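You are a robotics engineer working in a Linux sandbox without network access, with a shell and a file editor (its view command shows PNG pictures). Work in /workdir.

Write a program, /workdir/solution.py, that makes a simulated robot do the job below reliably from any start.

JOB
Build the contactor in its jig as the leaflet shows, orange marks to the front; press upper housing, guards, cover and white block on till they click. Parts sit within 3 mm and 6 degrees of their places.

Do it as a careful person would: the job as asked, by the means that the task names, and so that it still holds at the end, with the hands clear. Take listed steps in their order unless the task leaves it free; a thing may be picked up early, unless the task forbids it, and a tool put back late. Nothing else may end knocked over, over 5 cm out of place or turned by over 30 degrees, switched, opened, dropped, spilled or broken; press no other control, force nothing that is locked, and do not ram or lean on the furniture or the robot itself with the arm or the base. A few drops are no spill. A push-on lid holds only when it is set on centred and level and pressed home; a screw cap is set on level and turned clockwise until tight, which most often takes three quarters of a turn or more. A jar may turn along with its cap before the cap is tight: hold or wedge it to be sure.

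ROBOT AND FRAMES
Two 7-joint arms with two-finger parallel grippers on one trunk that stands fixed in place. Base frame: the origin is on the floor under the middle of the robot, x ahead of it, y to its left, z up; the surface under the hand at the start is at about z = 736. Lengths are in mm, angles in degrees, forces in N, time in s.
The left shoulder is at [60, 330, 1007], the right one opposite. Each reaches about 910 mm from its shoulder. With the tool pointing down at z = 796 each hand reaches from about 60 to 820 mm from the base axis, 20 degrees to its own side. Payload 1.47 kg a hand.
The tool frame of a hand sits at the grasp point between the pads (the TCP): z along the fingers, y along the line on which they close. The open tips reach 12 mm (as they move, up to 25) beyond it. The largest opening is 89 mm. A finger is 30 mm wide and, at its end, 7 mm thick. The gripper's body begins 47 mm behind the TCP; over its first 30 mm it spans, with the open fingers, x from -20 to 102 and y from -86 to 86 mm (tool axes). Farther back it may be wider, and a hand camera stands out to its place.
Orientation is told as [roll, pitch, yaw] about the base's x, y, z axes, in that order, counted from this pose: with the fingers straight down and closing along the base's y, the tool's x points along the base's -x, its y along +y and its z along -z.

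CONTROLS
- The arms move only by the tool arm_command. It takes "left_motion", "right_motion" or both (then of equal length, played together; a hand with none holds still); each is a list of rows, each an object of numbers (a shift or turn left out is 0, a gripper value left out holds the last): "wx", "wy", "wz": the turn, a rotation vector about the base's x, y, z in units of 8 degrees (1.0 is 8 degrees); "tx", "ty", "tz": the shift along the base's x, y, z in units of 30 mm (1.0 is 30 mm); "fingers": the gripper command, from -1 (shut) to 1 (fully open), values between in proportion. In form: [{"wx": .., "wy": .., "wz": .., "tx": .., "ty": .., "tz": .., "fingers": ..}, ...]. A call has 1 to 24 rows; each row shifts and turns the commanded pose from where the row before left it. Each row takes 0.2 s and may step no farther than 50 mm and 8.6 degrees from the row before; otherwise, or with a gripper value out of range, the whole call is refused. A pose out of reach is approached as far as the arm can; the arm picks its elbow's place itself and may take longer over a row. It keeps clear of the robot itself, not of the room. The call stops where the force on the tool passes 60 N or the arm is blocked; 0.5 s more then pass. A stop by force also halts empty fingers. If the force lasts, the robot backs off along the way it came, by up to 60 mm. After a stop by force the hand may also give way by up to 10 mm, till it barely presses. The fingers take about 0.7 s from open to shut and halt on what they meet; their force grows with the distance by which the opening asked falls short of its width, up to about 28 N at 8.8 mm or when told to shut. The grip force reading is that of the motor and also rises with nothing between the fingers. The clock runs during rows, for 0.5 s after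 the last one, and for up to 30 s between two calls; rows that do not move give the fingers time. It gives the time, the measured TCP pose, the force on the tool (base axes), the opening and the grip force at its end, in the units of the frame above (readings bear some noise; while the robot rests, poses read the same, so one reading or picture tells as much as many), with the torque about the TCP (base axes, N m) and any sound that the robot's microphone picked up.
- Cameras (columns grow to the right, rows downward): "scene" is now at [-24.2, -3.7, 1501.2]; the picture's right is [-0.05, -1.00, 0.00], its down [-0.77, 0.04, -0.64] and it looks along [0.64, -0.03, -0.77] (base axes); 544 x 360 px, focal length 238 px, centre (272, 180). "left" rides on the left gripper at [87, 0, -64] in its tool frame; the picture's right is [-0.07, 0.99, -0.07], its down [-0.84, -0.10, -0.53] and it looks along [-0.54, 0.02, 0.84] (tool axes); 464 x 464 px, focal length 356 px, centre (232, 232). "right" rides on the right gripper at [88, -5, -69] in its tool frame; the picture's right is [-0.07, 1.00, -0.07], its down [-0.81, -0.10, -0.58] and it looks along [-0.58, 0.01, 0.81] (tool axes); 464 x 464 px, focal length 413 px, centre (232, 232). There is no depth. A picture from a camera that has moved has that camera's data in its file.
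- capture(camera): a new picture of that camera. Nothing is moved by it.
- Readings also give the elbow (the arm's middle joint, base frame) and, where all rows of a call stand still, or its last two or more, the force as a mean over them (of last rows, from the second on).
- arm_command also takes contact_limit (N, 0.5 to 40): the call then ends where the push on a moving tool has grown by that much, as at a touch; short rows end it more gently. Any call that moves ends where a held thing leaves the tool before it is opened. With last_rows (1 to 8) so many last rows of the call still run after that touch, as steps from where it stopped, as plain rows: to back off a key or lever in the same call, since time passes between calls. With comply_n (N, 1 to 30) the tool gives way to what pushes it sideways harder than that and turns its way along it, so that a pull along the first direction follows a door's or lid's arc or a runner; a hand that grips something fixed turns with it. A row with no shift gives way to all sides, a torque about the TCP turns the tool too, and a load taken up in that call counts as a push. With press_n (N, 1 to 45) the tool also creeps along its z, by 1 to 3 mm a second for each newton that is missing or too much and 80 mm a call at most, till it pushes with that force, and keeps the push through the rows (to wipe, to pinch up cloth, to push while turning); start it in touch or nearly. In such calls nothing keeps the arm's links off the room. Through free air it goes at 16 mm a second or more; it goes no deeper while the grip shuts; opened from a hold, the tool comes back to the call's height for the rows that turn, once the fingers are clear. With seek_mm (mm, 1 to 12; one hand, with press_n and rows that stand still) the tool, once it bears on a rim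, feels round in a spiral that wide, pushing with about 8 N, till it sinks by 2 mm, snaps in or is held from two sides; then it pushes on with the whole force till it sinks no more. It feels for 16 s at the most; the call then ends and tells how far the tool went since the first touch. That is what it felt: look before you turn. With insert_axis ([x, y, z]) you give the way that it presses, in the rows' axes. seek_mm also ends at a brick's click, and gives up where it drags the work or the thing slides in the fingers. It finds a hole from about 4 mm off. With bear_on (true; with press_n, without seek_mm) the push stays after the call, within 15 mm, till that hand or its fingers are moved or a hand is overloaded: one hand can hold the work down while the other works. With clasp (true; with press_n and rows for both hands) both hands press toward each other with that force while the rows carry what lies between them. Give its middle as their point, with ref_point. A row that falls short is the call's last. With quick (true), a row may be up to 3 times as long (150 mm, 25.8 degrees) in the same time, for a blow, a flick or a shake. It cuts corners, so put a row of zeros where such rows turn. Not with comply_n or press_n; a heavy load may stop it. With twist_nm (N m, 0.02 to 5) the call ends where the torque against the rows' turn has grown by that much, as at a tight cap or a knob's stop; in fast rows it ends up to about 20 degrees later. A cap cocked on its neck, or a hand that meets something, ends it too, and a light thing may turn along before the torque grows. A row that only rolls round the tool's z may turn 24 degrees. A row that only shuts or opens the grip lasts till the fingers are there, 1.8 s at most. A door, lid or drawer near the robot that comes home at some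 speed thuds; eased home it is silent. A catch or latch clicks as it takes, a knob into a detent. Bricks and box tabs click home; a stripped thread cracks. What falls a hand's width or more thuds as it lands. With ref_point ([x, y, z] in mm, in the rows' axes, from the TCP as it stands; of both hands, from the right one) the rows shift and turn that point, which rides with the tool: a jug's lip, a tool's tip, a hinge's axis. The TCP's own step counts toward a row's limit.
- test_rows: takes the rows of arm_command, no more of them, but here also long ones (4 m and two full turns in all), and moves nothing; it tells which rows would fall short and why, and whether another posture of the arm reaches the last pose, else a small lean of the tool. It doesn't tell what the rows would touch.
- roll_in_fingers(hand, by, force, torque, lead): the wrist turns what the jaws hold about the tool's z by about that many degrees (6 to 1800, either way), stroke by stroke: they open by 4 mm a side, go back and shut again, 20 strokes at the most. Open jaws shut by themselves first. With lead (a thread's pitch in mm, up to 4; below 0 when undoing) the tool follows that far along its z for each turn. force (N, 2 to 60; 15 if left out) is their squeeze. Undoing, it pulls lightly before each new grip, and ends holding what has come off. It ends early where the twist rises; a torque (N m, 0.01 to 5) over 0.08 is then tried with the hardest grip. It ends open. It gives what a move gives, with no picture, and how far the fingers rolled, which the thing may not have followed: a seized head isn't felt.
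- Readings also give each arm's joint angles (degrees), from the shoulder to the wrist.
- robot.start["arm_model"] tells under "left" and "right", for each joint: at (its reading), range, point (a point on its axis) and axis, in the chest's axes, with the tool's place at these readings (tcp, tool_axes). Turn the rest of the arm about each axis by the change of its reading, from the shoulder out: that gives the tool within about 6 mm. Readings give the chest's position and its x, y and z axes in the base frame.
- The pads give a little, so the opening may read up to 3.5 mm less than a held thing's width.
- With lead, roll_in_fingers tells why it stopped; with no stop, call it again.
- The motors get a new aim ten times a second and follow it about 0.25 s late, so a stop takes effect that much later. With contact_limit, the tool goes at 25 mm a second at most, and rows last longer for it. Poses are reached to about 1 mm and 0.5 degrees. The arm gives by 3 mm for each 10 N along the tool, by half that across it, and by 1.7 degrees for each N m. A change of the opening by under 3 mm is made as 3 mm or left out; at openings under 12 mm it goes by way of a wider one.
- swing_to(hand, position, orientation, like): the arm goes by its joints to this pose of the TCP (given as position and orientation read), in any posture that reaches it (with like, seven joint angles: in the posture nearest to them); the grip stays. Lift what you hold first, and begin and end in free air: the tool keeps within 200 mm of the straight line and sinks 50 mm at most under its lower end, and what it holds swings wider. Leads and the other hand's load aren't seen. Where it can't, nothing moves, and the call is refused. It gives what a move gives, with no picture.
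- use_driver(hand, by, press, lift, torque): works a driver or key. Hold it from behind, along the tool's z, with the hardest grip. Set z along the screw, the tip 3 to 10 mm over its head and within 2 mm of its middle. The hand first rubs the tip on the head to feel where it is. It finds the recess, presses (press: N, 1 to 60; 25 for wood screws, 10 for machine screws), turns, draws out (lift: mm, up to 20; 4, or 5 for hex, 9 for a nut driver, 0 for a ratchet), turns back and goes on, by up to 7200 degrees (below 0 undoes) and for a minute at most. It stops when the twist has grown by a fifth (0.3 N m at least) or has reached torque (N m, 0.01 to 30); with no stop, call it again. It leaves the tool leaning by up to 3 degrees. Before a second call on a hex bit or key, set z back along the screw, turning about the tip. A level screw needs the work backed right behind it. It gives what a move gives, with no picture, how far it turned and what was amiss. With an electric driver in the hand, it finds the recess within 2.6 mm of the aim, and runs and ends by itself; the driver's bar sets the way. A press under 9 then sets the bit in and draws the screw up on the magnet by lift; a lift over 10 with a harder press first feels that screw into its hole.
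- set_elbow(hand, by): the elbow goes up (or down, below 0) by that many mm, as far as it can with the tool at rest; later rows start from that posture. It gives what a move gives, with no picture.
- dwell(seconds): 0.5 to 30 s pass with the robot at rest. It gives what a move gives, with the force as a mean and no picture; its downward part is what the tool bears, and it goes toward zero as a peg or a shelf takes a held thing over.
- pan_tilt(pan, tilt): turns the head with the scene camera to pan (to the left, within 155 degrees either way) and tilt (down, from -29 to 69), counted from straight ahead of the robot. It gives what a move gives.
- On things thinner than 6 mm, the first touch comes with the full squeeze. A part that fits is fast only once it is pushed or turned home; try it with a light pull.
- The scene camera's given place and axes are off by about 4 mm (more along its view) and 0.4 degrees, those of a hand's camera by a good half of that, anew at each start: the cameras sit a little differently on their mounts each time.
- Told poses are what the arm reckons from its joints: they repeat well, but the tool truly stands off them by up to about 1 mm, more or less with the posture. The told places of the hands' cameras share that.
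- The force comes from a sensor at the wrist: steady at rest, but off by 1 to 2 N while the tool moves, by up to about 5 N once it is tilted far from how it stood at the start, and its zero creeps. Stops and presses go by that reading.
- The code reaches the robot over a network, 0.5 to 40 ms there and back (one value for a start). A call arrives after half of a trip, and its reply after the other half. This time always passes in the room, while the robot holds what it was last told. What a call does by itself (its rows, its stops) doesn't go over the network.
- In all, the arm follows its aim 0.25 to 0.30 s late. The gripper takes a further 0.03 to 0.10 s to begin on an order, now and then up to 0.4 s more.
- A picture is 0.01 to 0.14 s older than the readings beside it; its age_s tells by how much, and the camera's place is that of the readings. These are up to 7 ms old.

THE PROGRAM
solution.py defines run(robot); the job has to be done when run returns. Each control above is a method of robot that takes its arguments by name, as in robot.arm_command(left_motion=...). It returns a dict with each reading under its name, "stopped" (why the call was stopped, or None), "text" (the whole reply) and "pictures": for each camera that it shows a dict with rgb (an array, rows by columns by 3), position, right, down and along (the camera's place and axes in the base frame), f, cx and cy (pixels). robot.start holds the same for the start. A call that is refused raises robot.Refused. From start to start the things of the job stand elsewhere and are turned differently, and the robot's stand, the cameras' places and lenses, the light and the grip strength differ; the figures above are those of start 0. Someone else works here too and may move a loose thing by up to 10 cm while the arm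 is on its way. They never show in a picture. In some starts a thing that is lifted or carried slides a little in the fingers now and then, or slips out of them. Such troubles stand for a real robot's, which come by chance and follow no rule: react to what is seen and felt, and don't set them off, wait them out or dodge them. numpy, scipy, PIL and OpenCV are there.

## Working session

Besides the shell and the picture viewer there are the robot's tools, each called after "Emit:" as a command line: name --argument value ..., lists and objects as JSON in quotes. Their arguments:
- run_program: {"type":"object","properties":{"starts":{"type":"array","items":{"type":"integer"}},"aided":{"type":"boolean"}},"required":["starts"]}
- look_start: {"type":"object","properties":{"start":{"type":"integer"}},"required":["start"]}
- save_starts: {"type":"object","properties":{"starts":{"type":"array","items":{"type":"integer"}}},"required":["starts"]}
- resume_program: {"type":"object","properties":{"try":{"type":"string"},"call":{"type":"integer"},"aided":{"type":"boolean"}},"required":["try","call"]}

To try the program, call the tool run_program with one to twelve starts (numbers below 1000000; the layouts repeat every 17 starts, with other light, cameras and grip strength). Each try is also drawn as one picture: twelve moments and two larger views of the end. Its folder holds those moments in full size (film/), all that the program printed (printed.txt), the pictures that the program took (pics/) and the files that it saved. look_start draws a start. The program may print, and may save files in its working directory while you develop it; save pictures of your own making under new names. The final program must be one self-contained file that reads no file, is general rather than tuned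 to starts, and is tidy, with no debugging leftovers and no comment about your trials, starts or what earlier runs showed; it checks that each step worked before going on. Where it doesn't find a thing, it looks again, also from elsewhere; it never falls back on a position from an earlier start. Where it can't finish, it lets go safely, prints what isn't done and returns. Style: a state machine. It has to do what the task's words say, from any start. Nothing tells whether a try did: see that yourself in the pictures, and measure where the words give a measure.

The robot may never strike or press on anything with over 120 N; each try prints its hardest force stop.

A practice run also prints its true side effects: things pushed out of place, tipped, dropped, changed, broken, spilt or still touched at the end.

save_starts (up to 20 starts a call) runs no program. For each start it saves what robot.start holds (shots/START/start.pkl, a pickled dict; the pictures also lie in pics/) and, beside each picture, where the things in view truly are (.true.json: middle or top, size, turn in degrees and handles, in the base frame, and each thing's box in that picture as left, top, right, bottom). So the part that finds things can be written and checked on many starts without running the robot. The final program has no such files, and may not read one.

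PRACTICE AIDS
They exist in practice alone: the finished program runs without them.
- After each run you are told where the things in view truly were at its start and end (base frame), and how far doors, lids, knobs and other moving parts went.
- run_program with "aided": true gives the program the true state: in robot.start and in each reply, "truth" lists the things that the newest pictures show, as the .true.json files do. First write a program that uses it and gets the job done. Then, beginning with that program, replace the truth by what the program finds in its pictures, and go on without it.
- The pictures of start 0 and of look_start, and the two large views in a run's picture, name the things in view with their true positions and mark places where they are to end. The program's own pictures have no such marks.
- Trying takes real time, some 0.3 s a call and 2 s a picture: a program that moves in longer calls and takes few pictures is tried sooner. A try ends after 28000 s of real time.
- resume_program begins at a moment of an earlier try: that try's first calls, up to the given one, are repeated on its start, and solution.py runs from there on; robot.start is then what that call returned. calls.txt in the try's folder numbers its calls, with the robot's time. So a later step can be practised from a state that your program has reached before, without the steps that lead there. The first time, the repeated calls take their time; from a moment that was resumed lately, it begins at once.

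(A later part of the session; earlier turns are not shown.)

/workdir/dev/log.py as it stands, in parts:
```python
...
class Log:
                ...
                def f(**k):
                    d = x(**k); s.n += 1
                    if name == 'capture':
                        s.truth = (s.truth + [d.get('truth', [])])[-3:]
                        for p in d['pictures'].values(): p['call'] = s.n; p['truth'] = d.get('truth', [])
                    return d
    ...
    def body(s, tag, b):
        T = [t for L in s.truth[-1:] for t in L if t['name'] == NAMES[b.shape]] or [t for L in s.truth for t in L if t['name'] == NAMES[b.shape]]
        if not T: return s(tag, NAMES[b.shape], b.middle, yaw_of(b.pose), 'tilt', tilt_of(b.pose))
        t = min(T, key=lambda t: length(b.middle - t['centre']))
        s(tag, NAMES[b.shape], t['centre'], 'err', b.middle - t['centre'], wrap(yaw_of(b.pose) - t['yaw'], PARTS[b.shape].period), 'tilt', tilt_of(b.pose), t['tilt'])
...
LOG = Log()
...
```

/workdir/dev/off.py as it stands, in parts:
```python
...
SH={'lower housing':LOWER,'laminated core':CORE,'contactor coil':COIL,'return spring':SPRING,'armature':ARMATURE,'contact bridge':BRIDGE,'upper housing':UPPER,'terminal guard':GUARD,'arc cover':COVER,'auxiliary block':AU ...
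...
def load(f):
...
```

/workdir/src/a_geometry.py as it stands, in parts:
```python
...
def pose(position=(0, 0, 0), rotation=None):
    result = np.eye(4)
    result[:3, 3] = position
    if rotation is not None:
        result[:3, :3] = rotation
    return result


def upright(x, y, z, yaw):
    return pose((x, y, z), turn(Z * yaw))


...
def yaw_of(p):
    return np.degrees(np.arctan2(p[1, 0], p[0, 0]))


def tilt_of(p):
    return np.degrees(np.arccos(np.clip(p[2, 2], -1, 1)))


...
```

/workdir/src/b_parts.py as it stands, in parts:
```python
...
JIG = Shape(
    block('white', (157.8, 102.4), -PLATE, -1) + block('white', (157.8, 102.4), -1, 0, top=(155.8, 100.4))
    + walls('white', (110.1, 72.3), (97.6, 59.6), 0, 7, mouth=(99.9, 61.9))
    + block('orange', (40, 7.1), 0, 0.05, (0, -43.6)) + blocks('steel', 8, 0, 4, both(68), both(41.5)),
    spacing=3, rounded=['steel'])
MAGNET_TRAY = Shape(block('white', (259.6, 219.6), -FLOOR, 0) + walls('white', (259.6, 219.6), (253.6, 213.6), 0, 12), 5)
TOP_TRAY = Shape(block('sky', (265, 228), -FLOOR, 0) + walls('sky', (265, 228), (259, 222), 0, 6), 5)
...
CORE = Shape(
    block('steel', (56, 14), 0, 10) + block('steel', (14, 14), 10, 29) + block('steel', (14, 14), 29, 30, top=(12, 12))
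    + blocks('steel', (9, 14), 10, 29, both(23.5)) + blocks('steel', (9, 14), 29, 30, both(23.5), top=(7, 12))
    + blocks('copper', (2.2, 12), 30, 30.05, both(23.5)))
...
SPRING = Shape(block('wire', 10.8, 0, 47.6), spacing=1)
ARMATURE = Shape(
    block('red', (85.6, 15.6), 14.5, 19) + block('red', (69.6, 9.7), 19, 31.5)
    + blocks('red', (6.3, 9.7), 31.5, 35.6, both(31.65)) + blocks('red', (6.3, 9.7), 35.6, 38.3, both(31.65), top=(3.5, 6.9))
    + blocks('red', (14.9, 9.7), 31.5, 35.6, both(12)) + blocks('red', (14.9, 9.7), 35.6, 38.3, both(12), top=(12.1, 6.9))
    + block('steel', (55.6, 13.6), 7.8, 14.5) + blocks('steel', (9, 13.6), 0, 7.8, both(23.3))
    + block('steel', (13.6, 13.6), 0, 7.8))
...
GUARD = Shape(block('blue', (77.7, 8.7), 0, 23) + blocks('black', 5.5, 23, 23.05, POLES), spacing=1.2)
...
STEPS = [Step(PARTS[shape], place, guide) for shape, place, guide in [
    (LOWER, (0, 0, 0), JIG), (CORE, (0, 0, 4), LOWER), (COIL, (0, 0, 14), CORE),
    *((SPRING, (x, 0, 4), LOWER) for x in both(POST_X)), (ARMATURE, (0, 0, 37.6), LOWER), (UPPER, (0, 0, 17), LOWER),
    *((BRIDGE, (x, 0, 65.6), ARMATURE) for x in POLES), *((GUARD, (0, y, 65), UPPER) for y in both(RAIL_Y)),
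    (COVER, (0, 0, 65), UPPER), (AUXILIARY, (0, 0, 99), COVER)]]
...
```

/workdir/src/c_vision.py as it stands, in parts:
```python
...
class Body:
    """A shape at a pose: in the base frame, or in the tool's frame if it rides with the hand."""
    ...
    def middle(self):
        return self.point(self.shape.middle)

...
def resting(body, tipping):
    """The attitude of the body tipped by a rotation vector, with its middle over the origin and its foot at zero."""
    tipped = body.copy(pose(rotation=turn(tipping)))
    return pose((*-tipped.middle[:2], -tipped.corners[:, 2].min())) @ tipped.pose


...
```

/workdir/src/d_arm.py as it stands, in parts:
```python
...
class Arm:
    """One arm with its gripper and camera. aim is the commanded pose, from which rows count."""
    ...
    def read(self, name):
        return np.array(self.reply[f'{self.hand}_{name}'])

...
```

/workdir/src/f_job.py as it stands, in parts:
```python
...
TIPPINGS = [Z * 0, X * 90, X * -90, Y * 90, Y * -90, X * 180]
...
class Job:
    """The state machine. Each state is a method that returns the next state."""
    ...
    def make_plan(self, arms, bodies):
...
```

```bash
cd /workdir && cat > dev/t11.py <<'EOF'
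exec(open('/workdir/dev/off.py').read())
LAY=pickle.load(open('dev/layouts.pkl','rb')); LOG=lambda *a:0
def mk(h):
    a=Arm.__new__(Arm); a.hand=h; a.side=1 if h=='left' else -1; a.shoulder=np.array([60,330*a.side,1007.]); return a
def job(n):
    J,s,T,fl=LAY[n]; j=Job.__new__(Job); j.arms=[mk('left'),mk('right')]; j.scale=s; j.jig=Body(JIG,J,s); j.built=[]; fl=j.floor; j.arm=None
    j.trays=[Body(MAGNET_TRAY if 'mag' in t['name'] else TOP_TRAY,upright(*t['centre'][:2],fl,t['yaw']),s) for t in T if 'parts tray' in t['name']]
    j.loose=[Body(SH[t['name']],upright(*t['centre'][:2],fl,t['yaw']),s) for t in T if t['name'] in SH]
    return j
def desc(p):
    g=p.grip.pose
    return '%s%s%.0f%s/%.0f/%.0f'%(p.arm.hand[0],'Xyz'[abs(g[:3,1]).argmax()],180-tilt_of(p.body.pose@g),'' if p.target.is_seat else '>%.0f'%(180-tilt_of(p.target.pose@g)),p.grip.cost,p.cost-p.grip.cost)
def one(n):
    j=job(n); o=[]; t0=time.time(); rng=np.random.default_rng(n)
    for k,st in enumerate(STEPS):
        B=[b for b in j.loose if b.shape is st.part.shape]
        if B:
            if len(sys.argv)>1 and (k+n)%5==0:
                b=B[0]; B=[b]; tp=TIPPINGS[rng.integers(1,6)] if b.shape is not SPRING else Y*90
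                if b.shape in(CORE,GUARD,ARMATURE): tp=TIPPINGS[rng.integers(1,3)]
                b.pose=pose((*b.middle[:2],j.floor))@upright(0,0,0,yaw_of(b.pose))@resting(b,tp); o.append('\n   '+st.part.name+str(tp))
            elif len(sys.argv)>1: j.loose.remove(B[0]); j.built.append(Body(st.part.shape,j.seat,j.scale)); continue
            try:
                for _ in range(5):
                    j.make_plan(j.arms,B); o.append(desc(j.plan))
                    if j.plan.target.is_seat: break
                    j.body.pose=j.plan.target.pose
                j.loose.remove(j.body)
            except Stuck: o.append('STUCK'); j.loose.remove(B[0])
        else: o.append('-')
        j.built.append(Body(st.part.shape,j.seat,j.scale))
    return '%2d '%n+' '.join(x.ljust(8) for x in o)+' %.0fs'%(time.time()-t0)
if __name__=='__main__' and sys.argv[0].endswith('t11.py'):
    from multiprocessing import Pool
    print(*Pool(2).map(one,sorted(LAY)[:int(sys.argv[1]) if len(sys.argv)>1 else 99]),sep='\n')
EOF
time python dev/t11.py
```

```text
 0 ly0/0/0  ly0/0/0  ly0/0/0  ly0/0/0  ly0/0/0  ly0/0/0  ry0/-0/0 ry0/1/1  ry0/1/1  ry0/3/2  rX0/0/0  rX0/0/0  ry0/0/1  ry0/0/0  27s
 1 ly0/0/0  ly0/0/0  ly0/0/0  ly0/0/0  ly0/0/0  ly0/0/0  ry10/0/1 ly0/1/2  ry5/2/2  ry0/2/1  rX0/0/0  rX10/0/1 rX5/2/0  ry10/0/1 28s
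 2 ry0/3/0  ry0/2/3  ry0/0/0  ry0/0/0  ry0/0/0  ry0/0/0  ly20/-0/2 ry0/1/3  ry0/1/4  ry0/1/5  rX0/0/1  rX0/0/0  ry0/0/1  ly20/0/2 56s
 3 ry0/0/0  ry0/0/0  ry10/2/2 ry0/0/0  ry0/0/0  ry0/0/0  ly0/0/0  ly0/1/1  ly0/1/1  ly5/2/3  lX0/0/0  lX5/0/0  ly0/0/1  ly0/0/0  18s
 4 ly0/0/0  ly0/0/0  ly0/0/0  ly0/0/0  ly0/0/0  ly0/0/0  ry0/0/0  ry0/1/1  ry0/1/1  ry0/1/1  rX0/0/0  rX0/0/0  ry0/0/1  ry0/0/0  12s
 5 ry0/0/0  ry0/0/0  ry0/0/0  ry0/0/0  ry0/0/0  ry0/0/0  ly0/0/0  ly0/1/0  ly0/1/1  ly0/1/1  lX0/0/0  lX0/0/0  ly0/0/1  ly0/0/0  10s
 6 ry0/1/0  ry0/0/0  ry0/0/0  ry0/0/0  ry0/0/0  ry0/0/0  ly0/0/0  ly0/1/1  ly0/2/1  ly0/2/1  lX0/0/0  lX0/0/0  ly0/0/1  ly0/0/0  19s
 7 ry15/2/2 ry15/1/2 ry15/0/2 ry10/1/1 ry5/0/1  ry20/0/2 ly0/0/0  ly0/1/0  ly0/1/1  ly0/1/1  lX0/0/0  lX5/0/0  ly0/-0/1 ly0/0/0  14s
 8 ry0/0/0  ry5/0/3  ry0/-0/0 ry0/0/0  ry0/0/0  ry0/0/0  ly0/0/0  ly0/1/0  ly0/1/2  ly0/1/1  lX0/0/0  lX0/0/0  ly0/0/1  ly0/0/0  16s
 9 ry0/0/0  ry0/0/0  ry0/0/0  ry0/0/0  ry0/0/0  ry0/0/0  ly0/0/0  ly0/1/1  ly0/1/1  ly0/3/1  lX0/0/0  lX0/0/0  ly0/0/1  ly0/0/0  15s
10 ly0/0/0  ly0/0/0  ly0/2/2  ly0/0/0  ly0/0/0  ly0/0/0  ry0/-0/0 ry0/1/1  ry0/1/1  ry0/1/1  rX0/0/0  rX0/0/0  ry0/0/1  ry0/0/0  18s
11 ry0/0/0  ry0/0/0  ry0/-0/0 ry0/0/0  ry0/0/0  ry0/0/0  ly0/0/0  ly0/1/0  ly0/1/1  ly0/1/1  lX0/0/0  lX0/0/0  ly0/0/1  ly0/0/0  10s
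12 ry0/0/0  ry0/0/0  ry0/0/0  ry0/0/0  ry0/0/0  ry0/0/0  ly0/0/0  ly0/1/1  ly0/2/1  ly0/1/1  lX0/0/0  lX0/0/0  ly0/0/1  ly0/0/0  14s
13 ry10/1/2 ry15/1/5 ry15/0/2 -        -        ry15/0/2 ly0/0/0  ly0/1/0  ly0/1/1  ly5/2/2  lX0/0/0  lX5/0/1  ly0/-0/2 ly5/0/0  18s
14 ly0/0/0  ly0/0/0  lX0/5/0  ly0/0/0  ly0/0/0  ly0/0/0  ry0/0/0  ry0/1/0  ry0/2/0  ry0/2/0  rX0/0/0  rX0/1/0  ry0/-0/1 ry0/0/0  23s
15 ry0/0/0  ry0/0/0  ry0/0/0  ry0/0/0  ry0/0/0  ry0/0/0  ly5/0/1  ly0/1/1  ly5/1/3  ly10/3/2 lX0/0/0  lX10/0/1 lX5/2/1  ly10/0/1 20s
16 ry0/0/0  ry0/0/0  ry15/2/3 ry0/0/0  ry0/0/0  ry0/0/0  ly0/0/0  ly0/1/1  ly0/1/1  ly0/2/1  lX0/0/0  lX0/0/0  ly0/0/1  ly0/0/0  21s
real	2m55.533s
user	5m25.152s
sys	0m0.308s
```

```bash
cd /workdir && time timeout 560 python dev/t11.py 8
```

```text
real	9m20.011s
user	0m0.326s
sys	0m0.091s
```

Emit:
run_program --starts '[1,2,7,13]' --aided true

```text
start 1: the program ran to its end; ended at 1038 s after 448 calls; force stops 0; side effects: none; picture: runs/011_start1/film.png
truly, at the start (base frame, mm): lower housing middle [635.0, 379.0, 752.0], turned 96.0 degrees; laminated core middle [523.0, 442.0, 755.0], turned 0.0 degrees; contactor coil middle [534.0, 383.0, 754.0], turned 175.0 degrees; return spring middle [502.0, 318.0, 764.0], turned -106.0 degrees; return spring middle [518.0, 262.0, 764.0], turned 46.0 degrees; armature middle [630.0, 296.0, 759.0], turned 21.0 degrees; contact bridge middle [526.0, -61.0, 746.0], turned 156.0 degrees; contact bridge middle [555.0, -81.0, 746.0], turned -60.0 degrees; contact bridge middle [555.0, -122.0, 746.0], turned 23.0 degrees; upper housing middle [686.0, -38.0, 767.0], turned 111.0 degrees; terminal guard middle [607.0, -214.0, 751.0], turned 53.0 degrees; terminal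 guard middle [655.0, -183.0, 751.0], turned -112.0 degrees; arc cover middle [715.0, -155.0, 759.0], turned 101.0 degrees; auxiliary block middle [604.0, -99.0, 752.0], turned -25.0 degrees; magnet parts tray middle [579.0, 350.0, 744.0], turned -97.0 degrees; top parts tray middle [639.0, -124.0, 741.0], turned -72.0 degrees
truly, at the end (base frame, mm): lower housing middle [624.0, 113.0, 758.0], turned -85.0 degrees; upper housing middle [624.0, 113.0, 790.0], turned -85.0 degrees; terminal guard middle [648.0, 115.0, 822.0], turned 95.0 degrees; terminal guard middle [600.0, 110.0, 822.0], turned -84.0 degrees; arc cover middle [624.0, 113.0, 830.0], turned 95.0 degrees; auxiliary block middle [675.0, -171.0, 752.0], turned -67.0 degrees; magnet parts tray middle [579.0, 350.0, 744.0], turned -97.0 degrees; top parts tray middle [639.0, -125.0, 741.0], turned -72.0 degrees; leaflet middle [951.0, 73.0, 871.0], turned -89.0 degrees
Traceback (most recent call last):
  File "solution.py", line 1415, in run
    try: _run(robot)
         ~~~~^^^^^^^
  File "solution.py", line 1362, in run
    state = state()
  File "solution.py", line 1305, in find
    raise Stuck('dev')  #dev
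    ^^^^^^^^^^^^^^^^^^
<run_path>.Stuck: dev

start 2: the program ran to its end; ended at 1223 s after 723 calls; force stops 0; side effects: the hand isn't clear of ct upper; picture: runs/011_start2/film.png
truly, at the start (base frame, mm): lower housing middle [653.0, -327.0, 756.0], turned -95.0 degrees; laminated core middle [504.0, -342.0, 759.0], turned 62.0 degrees; contactor coil middle [540.0, -365.0, 758.0], turned 164.0 degrees; return spring middle [524.0, -462.0, 767.0], turned -36.0 degrees; return spring middle [561.0, -466.0, 767.0], turned -83.0 degrees; armature middle [674.0, -441.0, 763.0], turned 99.0 degrees; contact bridge middle [506.0, 203.0, 751.0], turned -57.0 degrees; contact bridge middle [496.0, 148.0, 751.0], turned -96.0 degrees; contact bridge middle [496.0, 111.0, 751.0], turned 86.0 degrees; upper housing middle [636.0, 148.0, 770.0], turned 109.0 degrees; terminal guard middle [516.0, 12.0, 755.0], turned 31.0 degrees; terminal guard middle [572.0, 39.0, 755.0], turned 89.0 degrees; arc cover middle [639.0, 17.0, 763.0], turned -90.0 degrees; auxiliary block middle [567.0, 128.0, 756.0], turned -163.0 degrees; magnet parts tray middle [592.0, -396.0, 748.0], turned -85.0 degrees; top parts tray middle [583.0, 95.0, 745.0], turned -90.0 degrees
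truly, at the end (base frame, mm): lower housing middle [621.0, -162.0, 762.0], turned -94.0 degrees; laminated core middle [621.0, -162.0, 768.0], turned 86.0 degrees; contactor coil middle [621.0, -162.0, 777.0], turned -95.0 degrees; return spring middle [618.0, -197.0, 777.0], turned 0.0 degrees; return spring middle [624.0, -126.0, 777.0], turned 150.0 degrees; armature middle [720.0, -194.0, 748.0], turned -100.0 degrees; upper housing middle [563.0, -346.0, 770.0], turned -150.0 degrees; terminal guard middle [516.0, 12.0, 755.0], turned 31.0 degrees; terminal guard middle [572.0, 39.0, 755.0], turned 89.0 degrees; arc cover middle [639.0, 17.0, 763.0], turned -90.0 degrees; auxiliary block middle [567.0, 128.0, 756.0], turned -163.0 degrees; magnet parts tray middle [591.0, -396.0, 748.0], turned -85.0 degrees; leaflet middle [964.0, -202.0, 870.0], turned -98.0 degrees
Traceback (most recent call last):
  File "solution.py", line 1415, in run
    try: _run(robot)
         ~~~~^^^^^^^
  File "solution.py", line 1362, in run
    state = state()
  File "solution.py", line 1131, in choose
    raise Stuck(f'the {self.step.part.name} does not go in')
<run_path>.Stuck: the upper housing does not go in

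start 7: the program ran to its end; ended at 837 s after 406 calls; force stops 0; side effects: none; picture: runs/011_start7/film.png
truly, at the start (base frame, mm): lower housing middle [728.0, -138.0, 756.0], turned 110.0 degrees; laminated core middle [619.0, -193.0, 758.0], turned 159.0 degrees; contactor coil middle [666.0, -224.0, 757.0], turned -36.0 degrees; return spring middle [691.0, -254.0, 767.0], turned -3.0 degrees; armature middle [769.0, -228.0, 762.0], turned 136.0 degrees; contact bridge middle [444.0, 298.0, 751.0], turned 68.0 degrees; contact bridge middle [474.0, 231.0, 751.0], turned 17.0 degrees; contact bridge middle [498.0, 190.0, 751.0], turned -35.0 degrees; upper housing middle [587.0, 299.0, 770.0], turned -69.0 degrees; terminal guard middle [537.0, 156.0, 755.0], turned 92.0 degrees; terminal guard middle [564.0, 162.0, 755.0], turned -90.0 degrees; arc cover middle [652.0, 187.0, 762.0], turned -13.0 degrees; auxiliary block middle [521.0, 272.0, 756.0], turned 131.0 degrees; top parts tray middle [562.0, 235.0, 745.0], turned -64.0 degrees
truly, at the end (base frame, mm): lower housing middle [682.0, 46.0, 762.0], turned -76.0 degrees; armature middle [682.0, 46.0, 804.0], turned -76.0 degrees; contact bridge middle [688.0, 24.0, 820.0], turned 104.0 degrees; contact bridge middle [676.0, 68.0, 820.0], turned -76.0 degrees; contact bridge middle [682.0, 46.0, 820.0], turned -76.0 degrees; upper housing middle [682.0, 46.0, 792.0], turned -76.0 degrees; terminal guard middle [660.0, 40.0, 823.0], turned 104.0 degrees; terminal guard middle [564.0, 162.0, 755.0], turned -90.0 degrees; arc cover middle [652.0, 187.0, 762.0], turned -13.0 degrees; auxiliary block middle [521.0, 272.0, 756.0], turned 131.0 degrees; top parts tray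 middle [562.0, 235.0, 745.0], turned -64.0 degrees; magnet parts tray middle [708.0, -212.0, 748.0], turned -58.0 degrees; leaflet middle [1012.0, 93.0, 879.0], turned -67.0 degrees
Traceback (most recent call last):
  File "solution.py", line 1415, in run
    try: _run(robot)
         ~~~~^^^^^^^
  File "solution.py", line 1362, in run
    state = state()
  File "solution.py", line 1131, in choose
    raise Stuck(f'the {self.step.part.name} does not go in')
<run_path>.Stuck: the guard does not go in

start 13: the program ran to its end; ended at 1118 s after 646 calls; force stops 0; side effects: none; picture: runs/011_start13/film.png
truly, at the start (base frame, mm): lower housing middle [608.0, -267.0, 757.0], turned 68.0 degrees; laminated core middle [689.0, -323.0, 760.0], turned 154.0 degrees; contactor coil middle [698.0, -276.0, 759.0], turned -44.0 degrees; armature middle [626.0, -188.0, 764.0], turned 150.0 degrees; contact bridge middle [655.0, 149.0, 753.0], turned 156.0 degrees; contact bridge middle [664.0, 195.0, 753.0], turned 122.0 degrees; contact bridge middle [663.0, 242.0, 753.0], turned 135.0 degrees; upper housing middle [546.0, 168.0, 772.0], turned -53.0 degrees; terminal guard middle [641.0, 320.0, 757.0], turned 40.0 degrees; terminal guard middle [579.0, 300.0, 757.0], turned -85.0 degrees; arc cover middle [510.0, 279.0, 764.0], turned -54.0 degrees; auxiliary block middle [612.0, 214.0, 757.0], turned 137.0 degrees; top parts tray middle [587.0, 249.0, 747.0], turned 102.0 degrees
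truly, at the end (base frame, mm): lower housing middle [676.0, 26.0, 763.0], turned -80.0 degrees; upper housing middle [676.0, 26.0, 793.0], turned -80.0 degrees; terminal guard middle [653.0, 22.0, 824.0], turned 100.0 degrees; terminal guard middle [698.0, 30.0, 824.0], turned -80.0 degrees; arc cover middle [676.0, 26.0, 831.0], turned -80.0 degrees; auxiliary block middle [676.0, 26.0, 857.0], turned 101.0 degrees
```

```bash
cd /workdir && pkill -f t11.py; cat > dev/brief.py <<'EOF'
import sys,re,glob
# prints, for each run, only the steps that did not go straight through
for run in sorted(glob.glob('/workdir/runs/'+sys.argv[1]),key=lambda f:(f.split('_start')[0],int(f.split('start')[1]))):
    L=[l.rstrip() for l in open(run+'/log.txt')]
    N=int(sys.argv[2]) if len(sys.argv)>2 else 12
    print('##',run.split('/')[-1],L[-1])
    steps={}; k=-1
    for l in L:
        if l.startswith('====='): k=int(l.split()[1])
        if l.startswith('    #'):
            if 'stopped' in l or 'pop' in l or 'thud' in l: l=l.split()[0]+' '+l.split()[1]+' '+re.sub(r'.*(stopped in row \d+) \(\w+ hand\): ([^;]*).*|.*(heard.*)',r'\1 \2\3',l)[:60]
            else: continue
        steps.setdefault(k,[]).append(re.sub(' +',' ',l).replace('[ ','[').replace('.0,',',').replace('.0]',']'))
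    for k,S in steps.items():
        n=lambda t:sum(l.startswith(t) for l in S)
        if k>=0 and (n('=====')>1 or n('align')!=1 or n('top [')>1 or n('#') or n('FIND') or n('Traceback')):
            S=[re.sub(r' (lower housing|laminated core|contactor coil|return spring|armature|contact bridge|upper housing|terminal guard|arc cover|auxiliary block) \[',' [',l) for l in S if not l.startswith(('grasp','grip','held',' seek',' File',' ~',' ^',' try',' state',' raise','cpu','Trace','insert'))]
            S=[l if not l.startswith('plan') else ' '.join(l.split()[:5]+l.split()[-1:]) for l in S]
            print('  ',' | '.join(S[:N]),'...' if len(S)>N else '')
EOF
python dev/brief.py '011*' 17
```

```text
## 011_start1 cpu 606.37
   ===== 6 upper housing 0 | plan 1.0 grip 0.0 right True | close 0.76 [686, -38, 767] err [-0.2 -0.9 0.3] 0.09 tilt 0.00 0 | plan 1.0 grip 0.0 right True | hover 0.80 [-0.4 0.9 -0. ] [-0.9 0.4 -0. ] | align 0.80 0.50 [-1.4 0. 0.3] [0. 0. -0.5] guide [0. 0.1 -0. ] |  lower [-0.2 -0.7 0.4] | built 0.83 [625, 112, 791] err [-0.5 -1.1 0.5] 0.34 tilt 0.12 0 | seated? [-0.3 -0.3 0.3] 0.61 0.16 | top [1.3 0.7 -0.3] | #190 t397 stopped in row 7 the held thing left the tool | top after [1. 1.8 -1.7] clicked True | built 0.81 [624, 112, 790] err [-0.1 -0.2 0.8] 0.35 tilt 0.25 0 | seated? [-0.9 0.5 -0.4] 1.34 0.26 
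   ===== 8 contact bridge 0 | plan 3.8 grip 1.0 right True | close 0.72 [555, -81, 746] err [0.3 -0.7 1.4] 0.30 tilt 0.00 0 | plan 3.6 grip 2.1 right True | hover 0.00 [-0.1 0.2 0. ] [0.5 0.9 0.4] | ===== 8 contact bridge 1 | plan 3.6 grip 2.1 right True | close 0.00 [555, -122, 746] err [0.2 39.4 1.2] -82.67 tilt 0.00 0 | FIND 0.61 [591, -33, 746] err [-0.1 0.2 1.1] -0.22 tilt 0.00 0 | ===== 8 contact bridge 2 | plan 2.4 grip 0.0 left True | close 0.56 [591, -33, 746] err [0.2 0.1 1.2] -0.10 tilt 0.00 0 | plan 2.4 grip 0.0 left True | hover 0.70 [-0.7 0.6 -0. ] [-0.2 0.5 0.2] | align 0.66 0.71 [0.1 -0. 0.2] [0. -0.8 -0. ] guide [0.1 0.1 0. ] |  lower [0.6 -0.4 0.9] | built 0.64 [625, 112, 819] err [0.3 -0.6 1.3] 0.93 tilt 1.18 0 ...
   ===== 12 cover 0 | plan 2.5 grip 2.0 right True | close 0.89 [715, -155, 759] err [0.2 -0.5 -0.2] 0.22 tilt 0.00 0 | plan 2.5 grip 2.0 right True | hover 0.87 [-0.6 0.4 -0. ] [-0.8 0. 0.8] | align 0.80 0.84 [-1. 0. 0.5] [0.1 0.1 0.3] guide [-0.1 -0.3 -0.1] |  lower [0.2 0.2 0.1] | built 0.83 [624, 112, 831] err [0.3 -0.4 0.5] 0.42 tilt 0.18 0 | seated? [1.2 -0.4 0.3] 1.45 0.21 | top [-0.3 0.1 0.1] | #365 t762 stopped in row 7 the held thing left the tool | top after [0.2 0.5 -0.9] clicked True | built 0.79 [624, 113, 830] err [-0.1 -0.4 0.5] 0.42 tilt 0.60 0 | seated? [0.8 0.6 -0.7] 1.59 0.61 
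   ===== 13 white block 0 | plan 1.0 grip 0.0 right True | close 0.75 [604, -99, 752] err [0.1 -0.8 0.3] -0.07 tilt 0.00 0 | plan 1.0 grip 0.0 right True | hover 0.76 [-0.4 0.4 -0. ] [0.5 0.8 0.6] | align 0.65 0.68 [-0.9 -0.1 0.6] [0.5 0.3 0.1] guide [-0.2 -0.4 -0. ] |  lower [11.9 -50.2 3.7] |  lower [-0.2 0. -1.3] | built 0.05 [675, -171, 752] err [-49.2 280.4 108.1] -16.71 tilt 1.51 180 | FIND 0.46 [675, -171, 752] err [-30.6 216.4 3.7] 72.04 tilt 90.00 180 | ===== 13 white block 1 | plan 7.3 grip 2.0 right True | close 0.25 [675, -171, 752] err [-30.6 215.9 3.4] 72.65 tilt 88.93 180 | FIND 0.54 [675, -171, 752] err [-66.3 343.1 16.1] -20.51 tilt 77.35 180 | ===== 13 white block 2 | plan 4.9 grip 1.0 left True | close 0.07 [675, -171, 752] err [-67.1 344.6 16.5] -15.19 tilt 74.14 180 ...
## 011_start2 cpu 96.18
   ===== 6 upper housing 0 | plan 2.0 grip 0.0 left True | close 0.84 [636, 148, 770] err [-0. 0.3 1. ] -0.32 tilt 0.00 0 | plan 2.0 grip 0.0 left True | hover 0.84 [-0.1 0.5 0. ] [-0.1 -0.4 0. ] | align 0.78 0.00 [-0.4 -0. 0.6] [0. 0.1 -0.1] guide [0. 0. 0.] |  lower [-2.7 69.2 17.6] | align 0.37 0.57 [-1.4 -0.1 0.1] [0.1 -1.9 0.3] guide [0.1 -0.3 -0.1] |  lower [0.6 -0.4 37. ] | align 0.43 0.57 [-1.7 -0.1 0.3] [0.1 -2.4 0.2] guide [-0.3 -0.2 -0.1] |  lower [0.1 -0.2 2.7] | built 0.36 [621, -157, 796] err [-0.1 -4.3 -2.4] 0.53 tilt 2.65 3 | seated? [-0.1 1. 0.1] 3.48 2.74 | top [0.3 0.4 4. ] | top after [0.3 0.4 4. ] clicked False | built 0.33 [621, -157, 796] err [0.3 -3.3 -1.6] 0.49 tilt 6.05 3 | seated? [0.3 2.1 0.9] 7.88 6.08 ...
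## 011_start7 cpu 175.42
   ===== 0 lower housing 0 | plan 3.9 grip 2.2 right True | close 0.86 [728, -138, 756] err [-0. 0.9 1.7] 0.05 tilt 0.00 0 | plan 3.9 grip 2.2 right True | hover 0.89 [-0.6 0.1 0. ] [-34.3 -6.8 -38.6] | FIND 0.86 [728, -138, 756] err [0.5 0.5 1.7] 0.08 tilt 0.00 0 | ===== 0 lower housing 1 | plan 3.9 grip 2.2 right True | close 0.85 [728, -138, 756] err [0. 0.8 1.9] 0.06 tilt 0.00 0 | plan 3.9 grip 2.2 right True | hover 0.88 [-0.4 -0.6 -0. ] [-31. -7.9 -36.1] | align 0.73 0.00 [-2.2 0. 0.3] [0.5 0.1 2.7] guide [0. 0. -0.] |  lower [-23. -53.1 8.3] |  lower [0.2 -2.1 6.7] | align 0.65 0.77 [-0.8 0. 0.1] [0.2 -0.3 0.6] guide [-0.4 -0.2 0.7] |  lower [1.1 -1.1 -0.4] | built 0.80 [683, 46, 762] err [-0.3 0.7 1.7] 0.19 tilt 0.08 0 ...
   ===== 6 upper housing 0 | plan 0.0 grip 0.0 left True | close 0.79 [587, 299, 770] err [-0.5 0.2 1.4] 0.51 tilt 0.00 0 | plan 0.0 grip 0.0 left True | hover 0.84 [-0.1 0.7 -0. ] [-0.3 -0. 0. ] | align 0.80 0.46 [-0.9 0. 0.9] [-0.1 0.1 0.3] guide [-0.3 -0.1 -0. ] |  lower [-0.3 0.9 -0.4] | built 0.85 [683, 45, 793] err [-0.6 0. 1. ] 0.18 tilt 0.29 0 | seated? [-0.9 -0.3 -0.6] 1.35 0.30 | top [0.4 -0.5 -0.6] | top after [1.1 0.7 -1.9] clicked True | #230 t473 stopped in row 3 the held thing left the tool | built 0.79 [682, 46, 792] err [0.2 -0.1 1.4] 0.20 tilt 0.37 0 | seated? [-1.1 0.6 -1.2] 2.09 0.39 
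   ===== 9 contact bridge 0 | plan 3.0 grip 2.2 left True | close 0.72 [444, 298, 751] err [-0.6 0.3 0.7] 0.19 tilt 0.00 0 | plan 3.0 grip 2.2 left True | hover 0.77 [0.2 1. 0. ] [1. 0.5 1. ] | align 0.70 0.57 [-0.4 0.3 0. ] [0.1 -0.4 0.1] guide [2.4 -0.3 -0.1] |  lower [-0. -0.4 3.5] | align 0.69 0.54 [-0.1 0.1 0. ] [0.1 0.3 0.1] guide [-0.6 -0.3 0. ] |  lower [0.2 -0.2 -2.9] | built 0.64 [688, 23, 820] err [-0.3 0.9 -0.2] -0.19 tilt 0.83 0 | seated? [-0.1 2.2 -2.3] 3.37 0.86 
   ===== 10 guard 0 | plan 0.0 grip 0.0 left True | close 0.92 [537, 156, 755] err [0.6 0.9 0.8] 0.07 tilt 0.00 0 | plan 0.0 grip 0.0 left True | hover 0.90 [-0.6 0.2 -0. ] [0.3 -0.1 0.4] | align 0.75 0.68 [-0.8 0. 0.9] [-0. -0. -0.1] guide [-0.9 0.2 -0.7] |  lower [0.1 0.1 -2.3] | built 0.87 [660, 41, 824] err [0.1 -0.1 0.5] 0.40 tilt 0.51 0 | seated? [0.4 -0.3 -1.4] 1.76 0.54 | top [0.4 -0.3 -2.7] | top after [0.2 -0.5 -2.6] clicked True | built 0.88 [660, 40, 823] err [-0.5 0.7 -0.1] 0.26 tilt 0.60 0 | seated? [-0.2 -0.5 -3. ] 3.41 0.60 | ===== 10 guard 4 | plan 0.2 grip 0.0 left True | close 0.87 [660, 40, 823] err [-0.4 0.7 -0. ] 0.26 tilt 0.67 0 | plan 0.2 grip -0.0 left True ...
## 011_start13 cpu 97.67
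   ===== 0 lower housing 0 | plan 0.8 grip 0.0 right True | close 0.85 [608, -267, 757] err [0.7 -0.3 -0.1] -0.45 tilt 0.00 0 | plan 0.8 grip 0.0 right True | hover 0.86 [0.9 0.9 -0. ] [0.7 0. -0.6] | align 0.36 0.77 [1.1 0.4 0.2] [-1.3 -0. 0.4] guide [0.8 -0.2 -0. ] |  lower [0.2 1. 8. ] | align 0.47 0.76 [-0. 0.4 0.3] [-1. -2.5 0.8] guide [-0.3 0.1 -0. ] |  lower [-0.9 2.5 11.7] | DROPPED [677.5 24.4 799. ] 50.40 | FIND 0.74 [682, 25, 767] err [1.4 0.2 -1.7] -179.86 tilt 0.00 8 | ===== 0 lower housing 1 | plan 0.0 grip 0.0 left True | close 0.55 [682, 25, 767] err [0.2 0.5 -1.4] -179.96 tilt 0.00 8 | plan 0.0 grip 0.0 left True | hover 0.46 [-0.2 0.5 0. ] [-0.5 -0.3 0.3] | align 0.40 0.78 [-0.9 -0.3 0.2] [1.2 -0.1 -0.1] guide [-1.4 -0.3 -0.3] ...
   ===== 2 coil 0 | plan 0.5 grip -0.0 right True | close 0.69 [698, -276, 759] err [1.2 0.2 0.2] 0.24 tilt 0.00 0 | plan 0.5 grip 0.0 right True | hover 0.01 [0.5 -1.1 -0. ] [-0.3 0. 0.4] | ===== 2 coil 1 | plan 0.5 grip 0.0 right True | close 0.02 [648, -248, 759] err [49.6 -27.7 0.2] 5.24 tilt 0.00 0 | FIND 0.69 [648, -248, 759] err [0.9 -0.1 -0.1] -0.25 tilt 0.00 0 | ===== 2 coil 2 | plan 0.5 grip 0.0 right True | close 0.67 [648, -248, 759] err [0.7 -0.1 0.2] -0.23 tilt 0.00 0 | plan 0.5 grip 0.0 right True | hover 0.61 [0.6 -0.4 -0. ] [-0.3 0.2 1.1] | align 0.66 0.48 [0.2 -0.1 0.3] [0.2 -0.1 -0. ] guide [-0.7 -0.4 0. ] |  lower [0.7 0.4 0.1] | built 0.79 [677, 27, 778] err [1. -0.8 0.4] 0.25 tilt 0.36 0 ...
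   ===== 6 upper housing 0 | plan -0.0 grip -0.0 left True | close 0.78 [546, 168, 772] err [0.7 0.1 -0.5] 0.02 tilt 0.00 0 | plan 0.0 grip 0.0 left True | hover 0.80 [-0.3 0.9 -0. ] [0.1 -0.1 -0.4] | align 0.24 0.45 [-1.1 0. 0.3] [0.1 -0.9 -0.3] guide [0.2 -0.2 -0. ] |  lower [0.2 -0. 5.7] | align 0.25 0.43 [-0.8 0. 0.3] [0. -0.5 -0.2] guide [0.3 -0.3 -0. ] |  lower [0.4 -0.9 6. ] | align 0.27 0.47 [-1. -0. 0.2] [-0. -1.9 -0.3] guide [-0.9 -0.1 -0. ] |  lower [0.3 0.5 42.7] | align 0.34 0.40 [-1.7 -0.1 0.4] [0.1 -3. -0.5] guide [-0.4 -0.2 -0. ] |  lower [-0.3 -0.2 11. ] | align 0.38 0.45 [-1.5 -0.3 0.4] [0.3 -2.2 -0.2] guide [-0.2 -0.2 -0. ] |  lower [0.4 -0.1 11.5] |  lower [-0.3 0.2 6.7] | ===== 6 upper housing 1 ...
   ===== 12 cover 0 | plan 1.0 grip 1.0 left True | close 0.82 [510, 280, 764] err [0.4 -0.2 -0.6] 0.49 tilt 0.00 0 | plan 1.0 grip 1.0 left True | hover 0.79 [-0.6 0.9 -0. ] [-0.2 0.2 0.1] | align 0.41 0.58 [0.7 -0.3 0.2] [0.5 -0.7 0.8] guide [-0.5 0.6 -0. ] |  lower [0.5 -0. 5.4] |  lower [0.1 -0.1 5. ] | align 0.45 0.53 [0.1 -0.8 0.3] [1. -1.7 1.1] guide [0.1 0. -0. ] |  lower [0.7 -0.2 7.1] | align 0.51 0.52 [-0.3 -0.9 0.3] [0.8 -1.4 0.7] guide [-0.1 -0. -0. ] |  lower [0.4 0.7 7.7] |  lower [-0.1 -0.4 5.5] | align 0.54 0.58 [-0.3 -0.4 0.3] [0.3 -0.8 0.4] guide [0.1 0. -0. ] |  lower [-0.3 -0. 26.4] |  lower [-0.3 0.1 25.9] | align 0.54 0.60 [-0.3 -0.2 0.2] [0.1 -0.5 0.2] guide [0.1 0.1 -0. ] ...
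```

```bash
cd /workdir && c() { sed "s/('contact_limit', \([0-9]\))/c\1/; s/ F \[[^]]*\]//; s/  */ /g" | cut -c1-150; }; grep -B9 -A3 'align 0.78 0.00' runs/011_start2/log.txt | grep '#' | c; echo; grep -B5 -A1 'hover 0.89' runs/011_start7/log.txt | grep '#' | c;  grep -A12 'hover 0.88 \[-0.4 -0.6' runs/011_start7/log.txt | grep '#' | c; echo; grep -B2 -A12 'align 0.65 0.68' runs/011_start1/log.txt | c; grep '^jig' runs/011_start7/log.txt; echo; grep -A1 -e 'align 0.36 0.77' -e 'align 0.24 0.45' -e 'align 0.41 0.58' runs/011_start13/log.txt | c; grep -A16 '^top \[' runs/011_start13/log.txt | grep -e bear -e top | c
```

```text
 #171 t354 l 4 [638.5 141. 857.4] w 69.90 j [ 46 51 -36 69 11 80 -57] 
 #172 t356 l 8 c5 [639.1 140.2 826.7] w 69.90 j [ 46 53 -37 70 13 76 -58] 
 #174 t359 l 14 c4 [638.6 139.6 791.5] w 69.90 j [ 46 56 -36 72 14 73 -56] 
 #175 t361 l 2 [638.6 139.5 791.7] w 56.40 j [ 46 56 -36 72 14 73 -56] 
 #176 t362 l 5 [638.3 140.5 841.1] w 56.40 j [ 46 52 -36 70 12 78 -57] 
 #177 t364 l 24 [634.5 81.3 882.5] w 56.40 j [ 31 71 -33 20 24 110 -21] left hand out of reach, approached as far as the arm can: row 7 (row 7: the ar
 #179 t365 l 24 c5 [632.9 78.6 881.8] w 56.40 j [ 32 70 -33 22 24 110 -19] left hand out of reach, approached as far as the arm can: row 2 (row 2: the
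 #180 t366 l 24 c5 [631.5 75.6 881.6] w 56.40 j [ 32 70 -33 23 25 110 -17] left hand out of reach, approached as far as the arm can: row 2 (row 2: the

 #41 t123 r 14 [ 733.4 -173.4 854.6] w 88.80 j [ 33 60 -42 54 36 76 70] 
 #43 t128 r 24 [ 727.5 -154.8 845. ] w 69.90 j [ 19 73 -26 22 25 93 2] right hand out of reach, approached as far as the arm can: row 11 (row 11: the 
 #44 t128 r 14 c5 [ 726.5 -154.2 843.2] w 69.90 j [ 19 72 -21 24 20 92 -2] right hand out of reach, approached as far as the arm can: row 1 (row 1: th
 #46 t130 r 24 c4 [ 724.3 -152.4 838. ] w 69.90 j [ 19 74 -21 21 19 94 -8] right hand out of reach, approached as far as the arm can: row 3 (row 3: th
 #63 t169 r 24 c4 [ 723. -134.3 783.7] w 69.90 j [ 22 62 -4 53 -11 69 -73] 
 #64 t170 r 3 c4 [ 723.1 -131.7 776.8] w 69.90 j [ 22 59 -3 59 -14 63 -80] 
 #65 t172 r 2 [ 723.1 -131.7 776.9] w 55.60 j [ 22 59 -3 59 -14 63 -80] 
 #66 t173 r 4 [ 724.7 -130.5 812. ] w 55.60 j [ 22 57 -2 57 -15 67 -83] 
 #67 t175 r 24 [ 718.8 -109.8 832.2] w 55.60 j [ 24 74 -5 22 -9 90 -64] right hand out of reach, approached as far as the arm can: row 5 (row 5: the a
 #68 t176 r 5 [ 717.1 -109.4 831.9] w 55.60 j [ 24 76 -6 18 -8 92 -64] right hand out of reach, approached as far as the arm can: row 1 (row 1: the ar
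 #70 t177 r 24 c5 [ 714.3 -106.9 830.5] w 55.60 j [ 24 74 -6 22 -7 91 -60] right hand out of reach, approached as far as the arm can: row 2 (row 2: th
 #71 t178 r 18 c5 [ 711.5 -106.1 830.3] w 55.60 j [ 25 74 -6 22 -7 92 -58] right hand out of reach, approached as far as the arm can: row 1 (row 1: th

 #382 t789 r 4 [ 607.7 -100.6 811.1] w 30.00 j [ 166 -50 -132 86 -30 66 64] 
 #383 t792 r 13 [618.9 46.6 894.7] w 30.00 j [176 -74 -93 61 -66 89 124] right hand out of reach, approached as far as the arm can: row 9 (row 9: join
align 0.65 0.68 [-0.9 -0.1 0.6] [0.5 0.3 0.1] guide [-0.2 -0.4 -0. ]
held auxiliary block [617.0, 50.0, 870.0] err [0.2 0.4 0.6] 0.03 tilt 0.22 0
 #385 t792 r 19 c5 [619.2 47.1 894.5] w 30.00 j [176 -74 -93 61 -66 89 125] right hand out of reach, approached as far as the arm can: row 1 (row 1: j
 #386 t798 r 24 c4 [626.4 54. 890.1] w 30.00 j [175 -77 -90 62 -72 88 133] 
 #387 t803 r 24 c4 [634.5 58.6 886.2] w 30.00 j [175 -79 -89 62 -74 86 140] 
 #388 t804 r 6 c4 [635.6 58.7 886. ] w 30.00 j [175 -79 -89 62 -74 86 141] right hand out of reach, approached as far as the arm can: row 3 (row 3: jo
 lower [ 11.9 -50.2 3.7]
 #389 t806 r 4 [635.4 57.7 882.1] w 30.00 j [175 -79 -89 63 -74 86 141] 
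 # bear 3.50 [-0.2 -0.2 -4.4] [0.08, 0.09, 0.02] [635.4 57.7 882.1] [ -1.4 -11.6 0. ] 
 #390 t807 r 2 [635.5 57.8 882.1] w 30.00 j [175 -79 -90 62 -74 86 141] 
 #391 t808 r 3 c4 [635.2 57.7 881. ] w 30.00 j [175 -79 -90 62 -74 86 141] 
 lower [-0.2 0. -1.3]
insert 0 [51.4 7.7 -1.3]
jig [683.   45.7 751.6] -75.92 96.01 0.91 0.92 [-0.3 -0.3 -0.4]
jig [682.2  46.5 749.8] -75.83 96.47 0.89 0.92 [-0.2  0.9 -2.1]

align 0.36 0.77 [1.1 0.4 0.2] [-1.3 -0. 0.4] guide [ 0.8 -0.2 -0. ]
held lower housing [674.0, 26.0, 773.0] err [1.8 1.5 7.1] -0.04 tilt 1.51 4
--
align 0.24 0.45 [-1.1 0. 0.3] [ 0.1 -0.9 -0.3] guide [ 0.2 -0.2 -0. ]
held upper housing [677.0, 26.0, 855.0] err [0.2 1.2 4.1] 0.46 tilt 0.69 0
--
align 0.41 0.58 [ 0.7 -0.3 0.2] [ 0.5 -0.7 0.8] guide [-0.5 0.6 -0. ]
held arc cover [676.0, 25.0, 859.0] err [ 0.4 -0.5 3.8] -0.49 tilt 1.06 0
top [ 1. -0.7 -0.8]
 # bear 9.80 [ 1.9 -0.7 -1.2] [-0.02, 0.03, -0.01] [676.3 24.7 838.6] [-0.3 -0.2 0. ] 
 # bear 19.80 [ 2.5 -1. -1.2] [-0.09, -0.07, 0.02] [676.1 25. 838.2] [-0.2 0. -0. ] 
 # bear 29.80 [ 2.9 -0.9 -1. ] [-0.01, -0.04, 0.04] [676.2 25.3 837.9] [-0.2 -0.1 -0. ] 
 # bear 37.80 [ 3.9 -1.9 -1.5] [-0.12, -0.15, 0.05] [676. 25.5 837.6] [-0.2 -0.1 -0. ] 
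 #336 t630 l 7 ('press_n', 40.9302390492753) ('insert_axis', [-0.32610045693397227, 0.1546479867528683, -0.9325998564125662]) [677.9 25.9 837.6] w 20.
 # bear 43.80 [ 0.3 -0.2 -41.4] [-0.08, -0.11, 0.01] [677.9 25.9 837.6] [-0.4 -0. 0. ] snap
 #337 t631 l 7 ('press_n', 1.0) ('insert_axis', [-0.3246938697131363, 0.15612581022064204, -0.9328443719901283]) [677.3 25.7 837.8] w 20.30 j [ 34 54 
 # bear -0.20 [0.5 0.2 1.4] [-0.03, 0.01, -0.01] [677.3 25.7 837.8] [-0.2 0. 0. ] 
top after [ 1.1 0.5 -1.9] clicked True
top [ 0.1 -0.6 -0.7]
 # bear 10.30 [ 1.1 -1. -0.5] [-0.06, -0.01, 0.03] [653.9 21.1 859.5] [ 0.2 0.3 -0. ] 
 # bear 20.30 [ 2.6 -1.9 -1.6] [-0.13, -0.11, 0.04] [653.4 21. 858.3] [0.4 0.1 0. ] snap
 # bear 0.30 [0.1 0.3 2.1] [-0.04, 0.04, 0.0] [654. 21. 858.7] [0.3 0.1 0. ] 
top after [-0.4 -1. -2. ] clicked True
top [-0.1 -1. -0.9]
 # bear 10.10 [ 0.7 -0.3 -0.2] [0.01, 0.03, 0.0] [698.5 30.1 859.4] [-0.2 -0.3 0. ] 
 # bear 20.10 [ 4.9 -1.5 -2.3] [-0.02, -0.13, 0.0] [698.5 29.9 858.4] [0. 0. 0.] snap
 # bear 0.10 [0.1 0. 2.2] [0.0, 0.06, -0.01] [698.5 29.8 858.6] [0.3 0.2 0. ] 
top after [-0.6 -0.5 -2.1] clicked True
top [ 0.4 -0.7 -0.1]
 # bear 9.90 [ 0.4 -0.2 0.2] [-0.05, -0.03, -0.01] [676.6 25.2 869.7] [-0.1 -0.2 0. ] 
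 # bear 19.90 [ 2.9 -0.5 -1.5] [-0.11, -0.18, -0.07] [676.6 25.6 868.3] [ 0.2 -0. -0. ] snap
 # bear -0.10 [-0.4 -0.2 2.6] [-0.01, -0.04, -0.04] [676.9 25.6 869.1] [0.2 0. 0. ] 
top after [-0.1 0.2 -1.3] clicked True
top [ 0.6 -0.1 -1.4]
 # bear 9.90 [ 1.7 -0.7 -0.4] [-0.02, -0.14, -0.01] [676.4 25.9 892.6] [ 0. -0.1 0. ] 
 # bear 19.90 [ 2.2 -0.6 -1.2] [-0.06, -0.12, 0.0] [676. 26. 892.4] [-0.2 0. -0. ] 
 # bear 29.90 [ 4.1 -1.8 -1.3] [-0.05, -0.19, -0.04] [676.3 25.9 891.2] [-0.2 0.1 0. ] snap
 # bear -0.10 [-0.1 -0.3 2.2] [-0.07, -0.05, 0.0] [676.6 25.8 891.5] [0.1 0.1 0. ] 
top after [ 0.4 0. -2.7] clicked True
```

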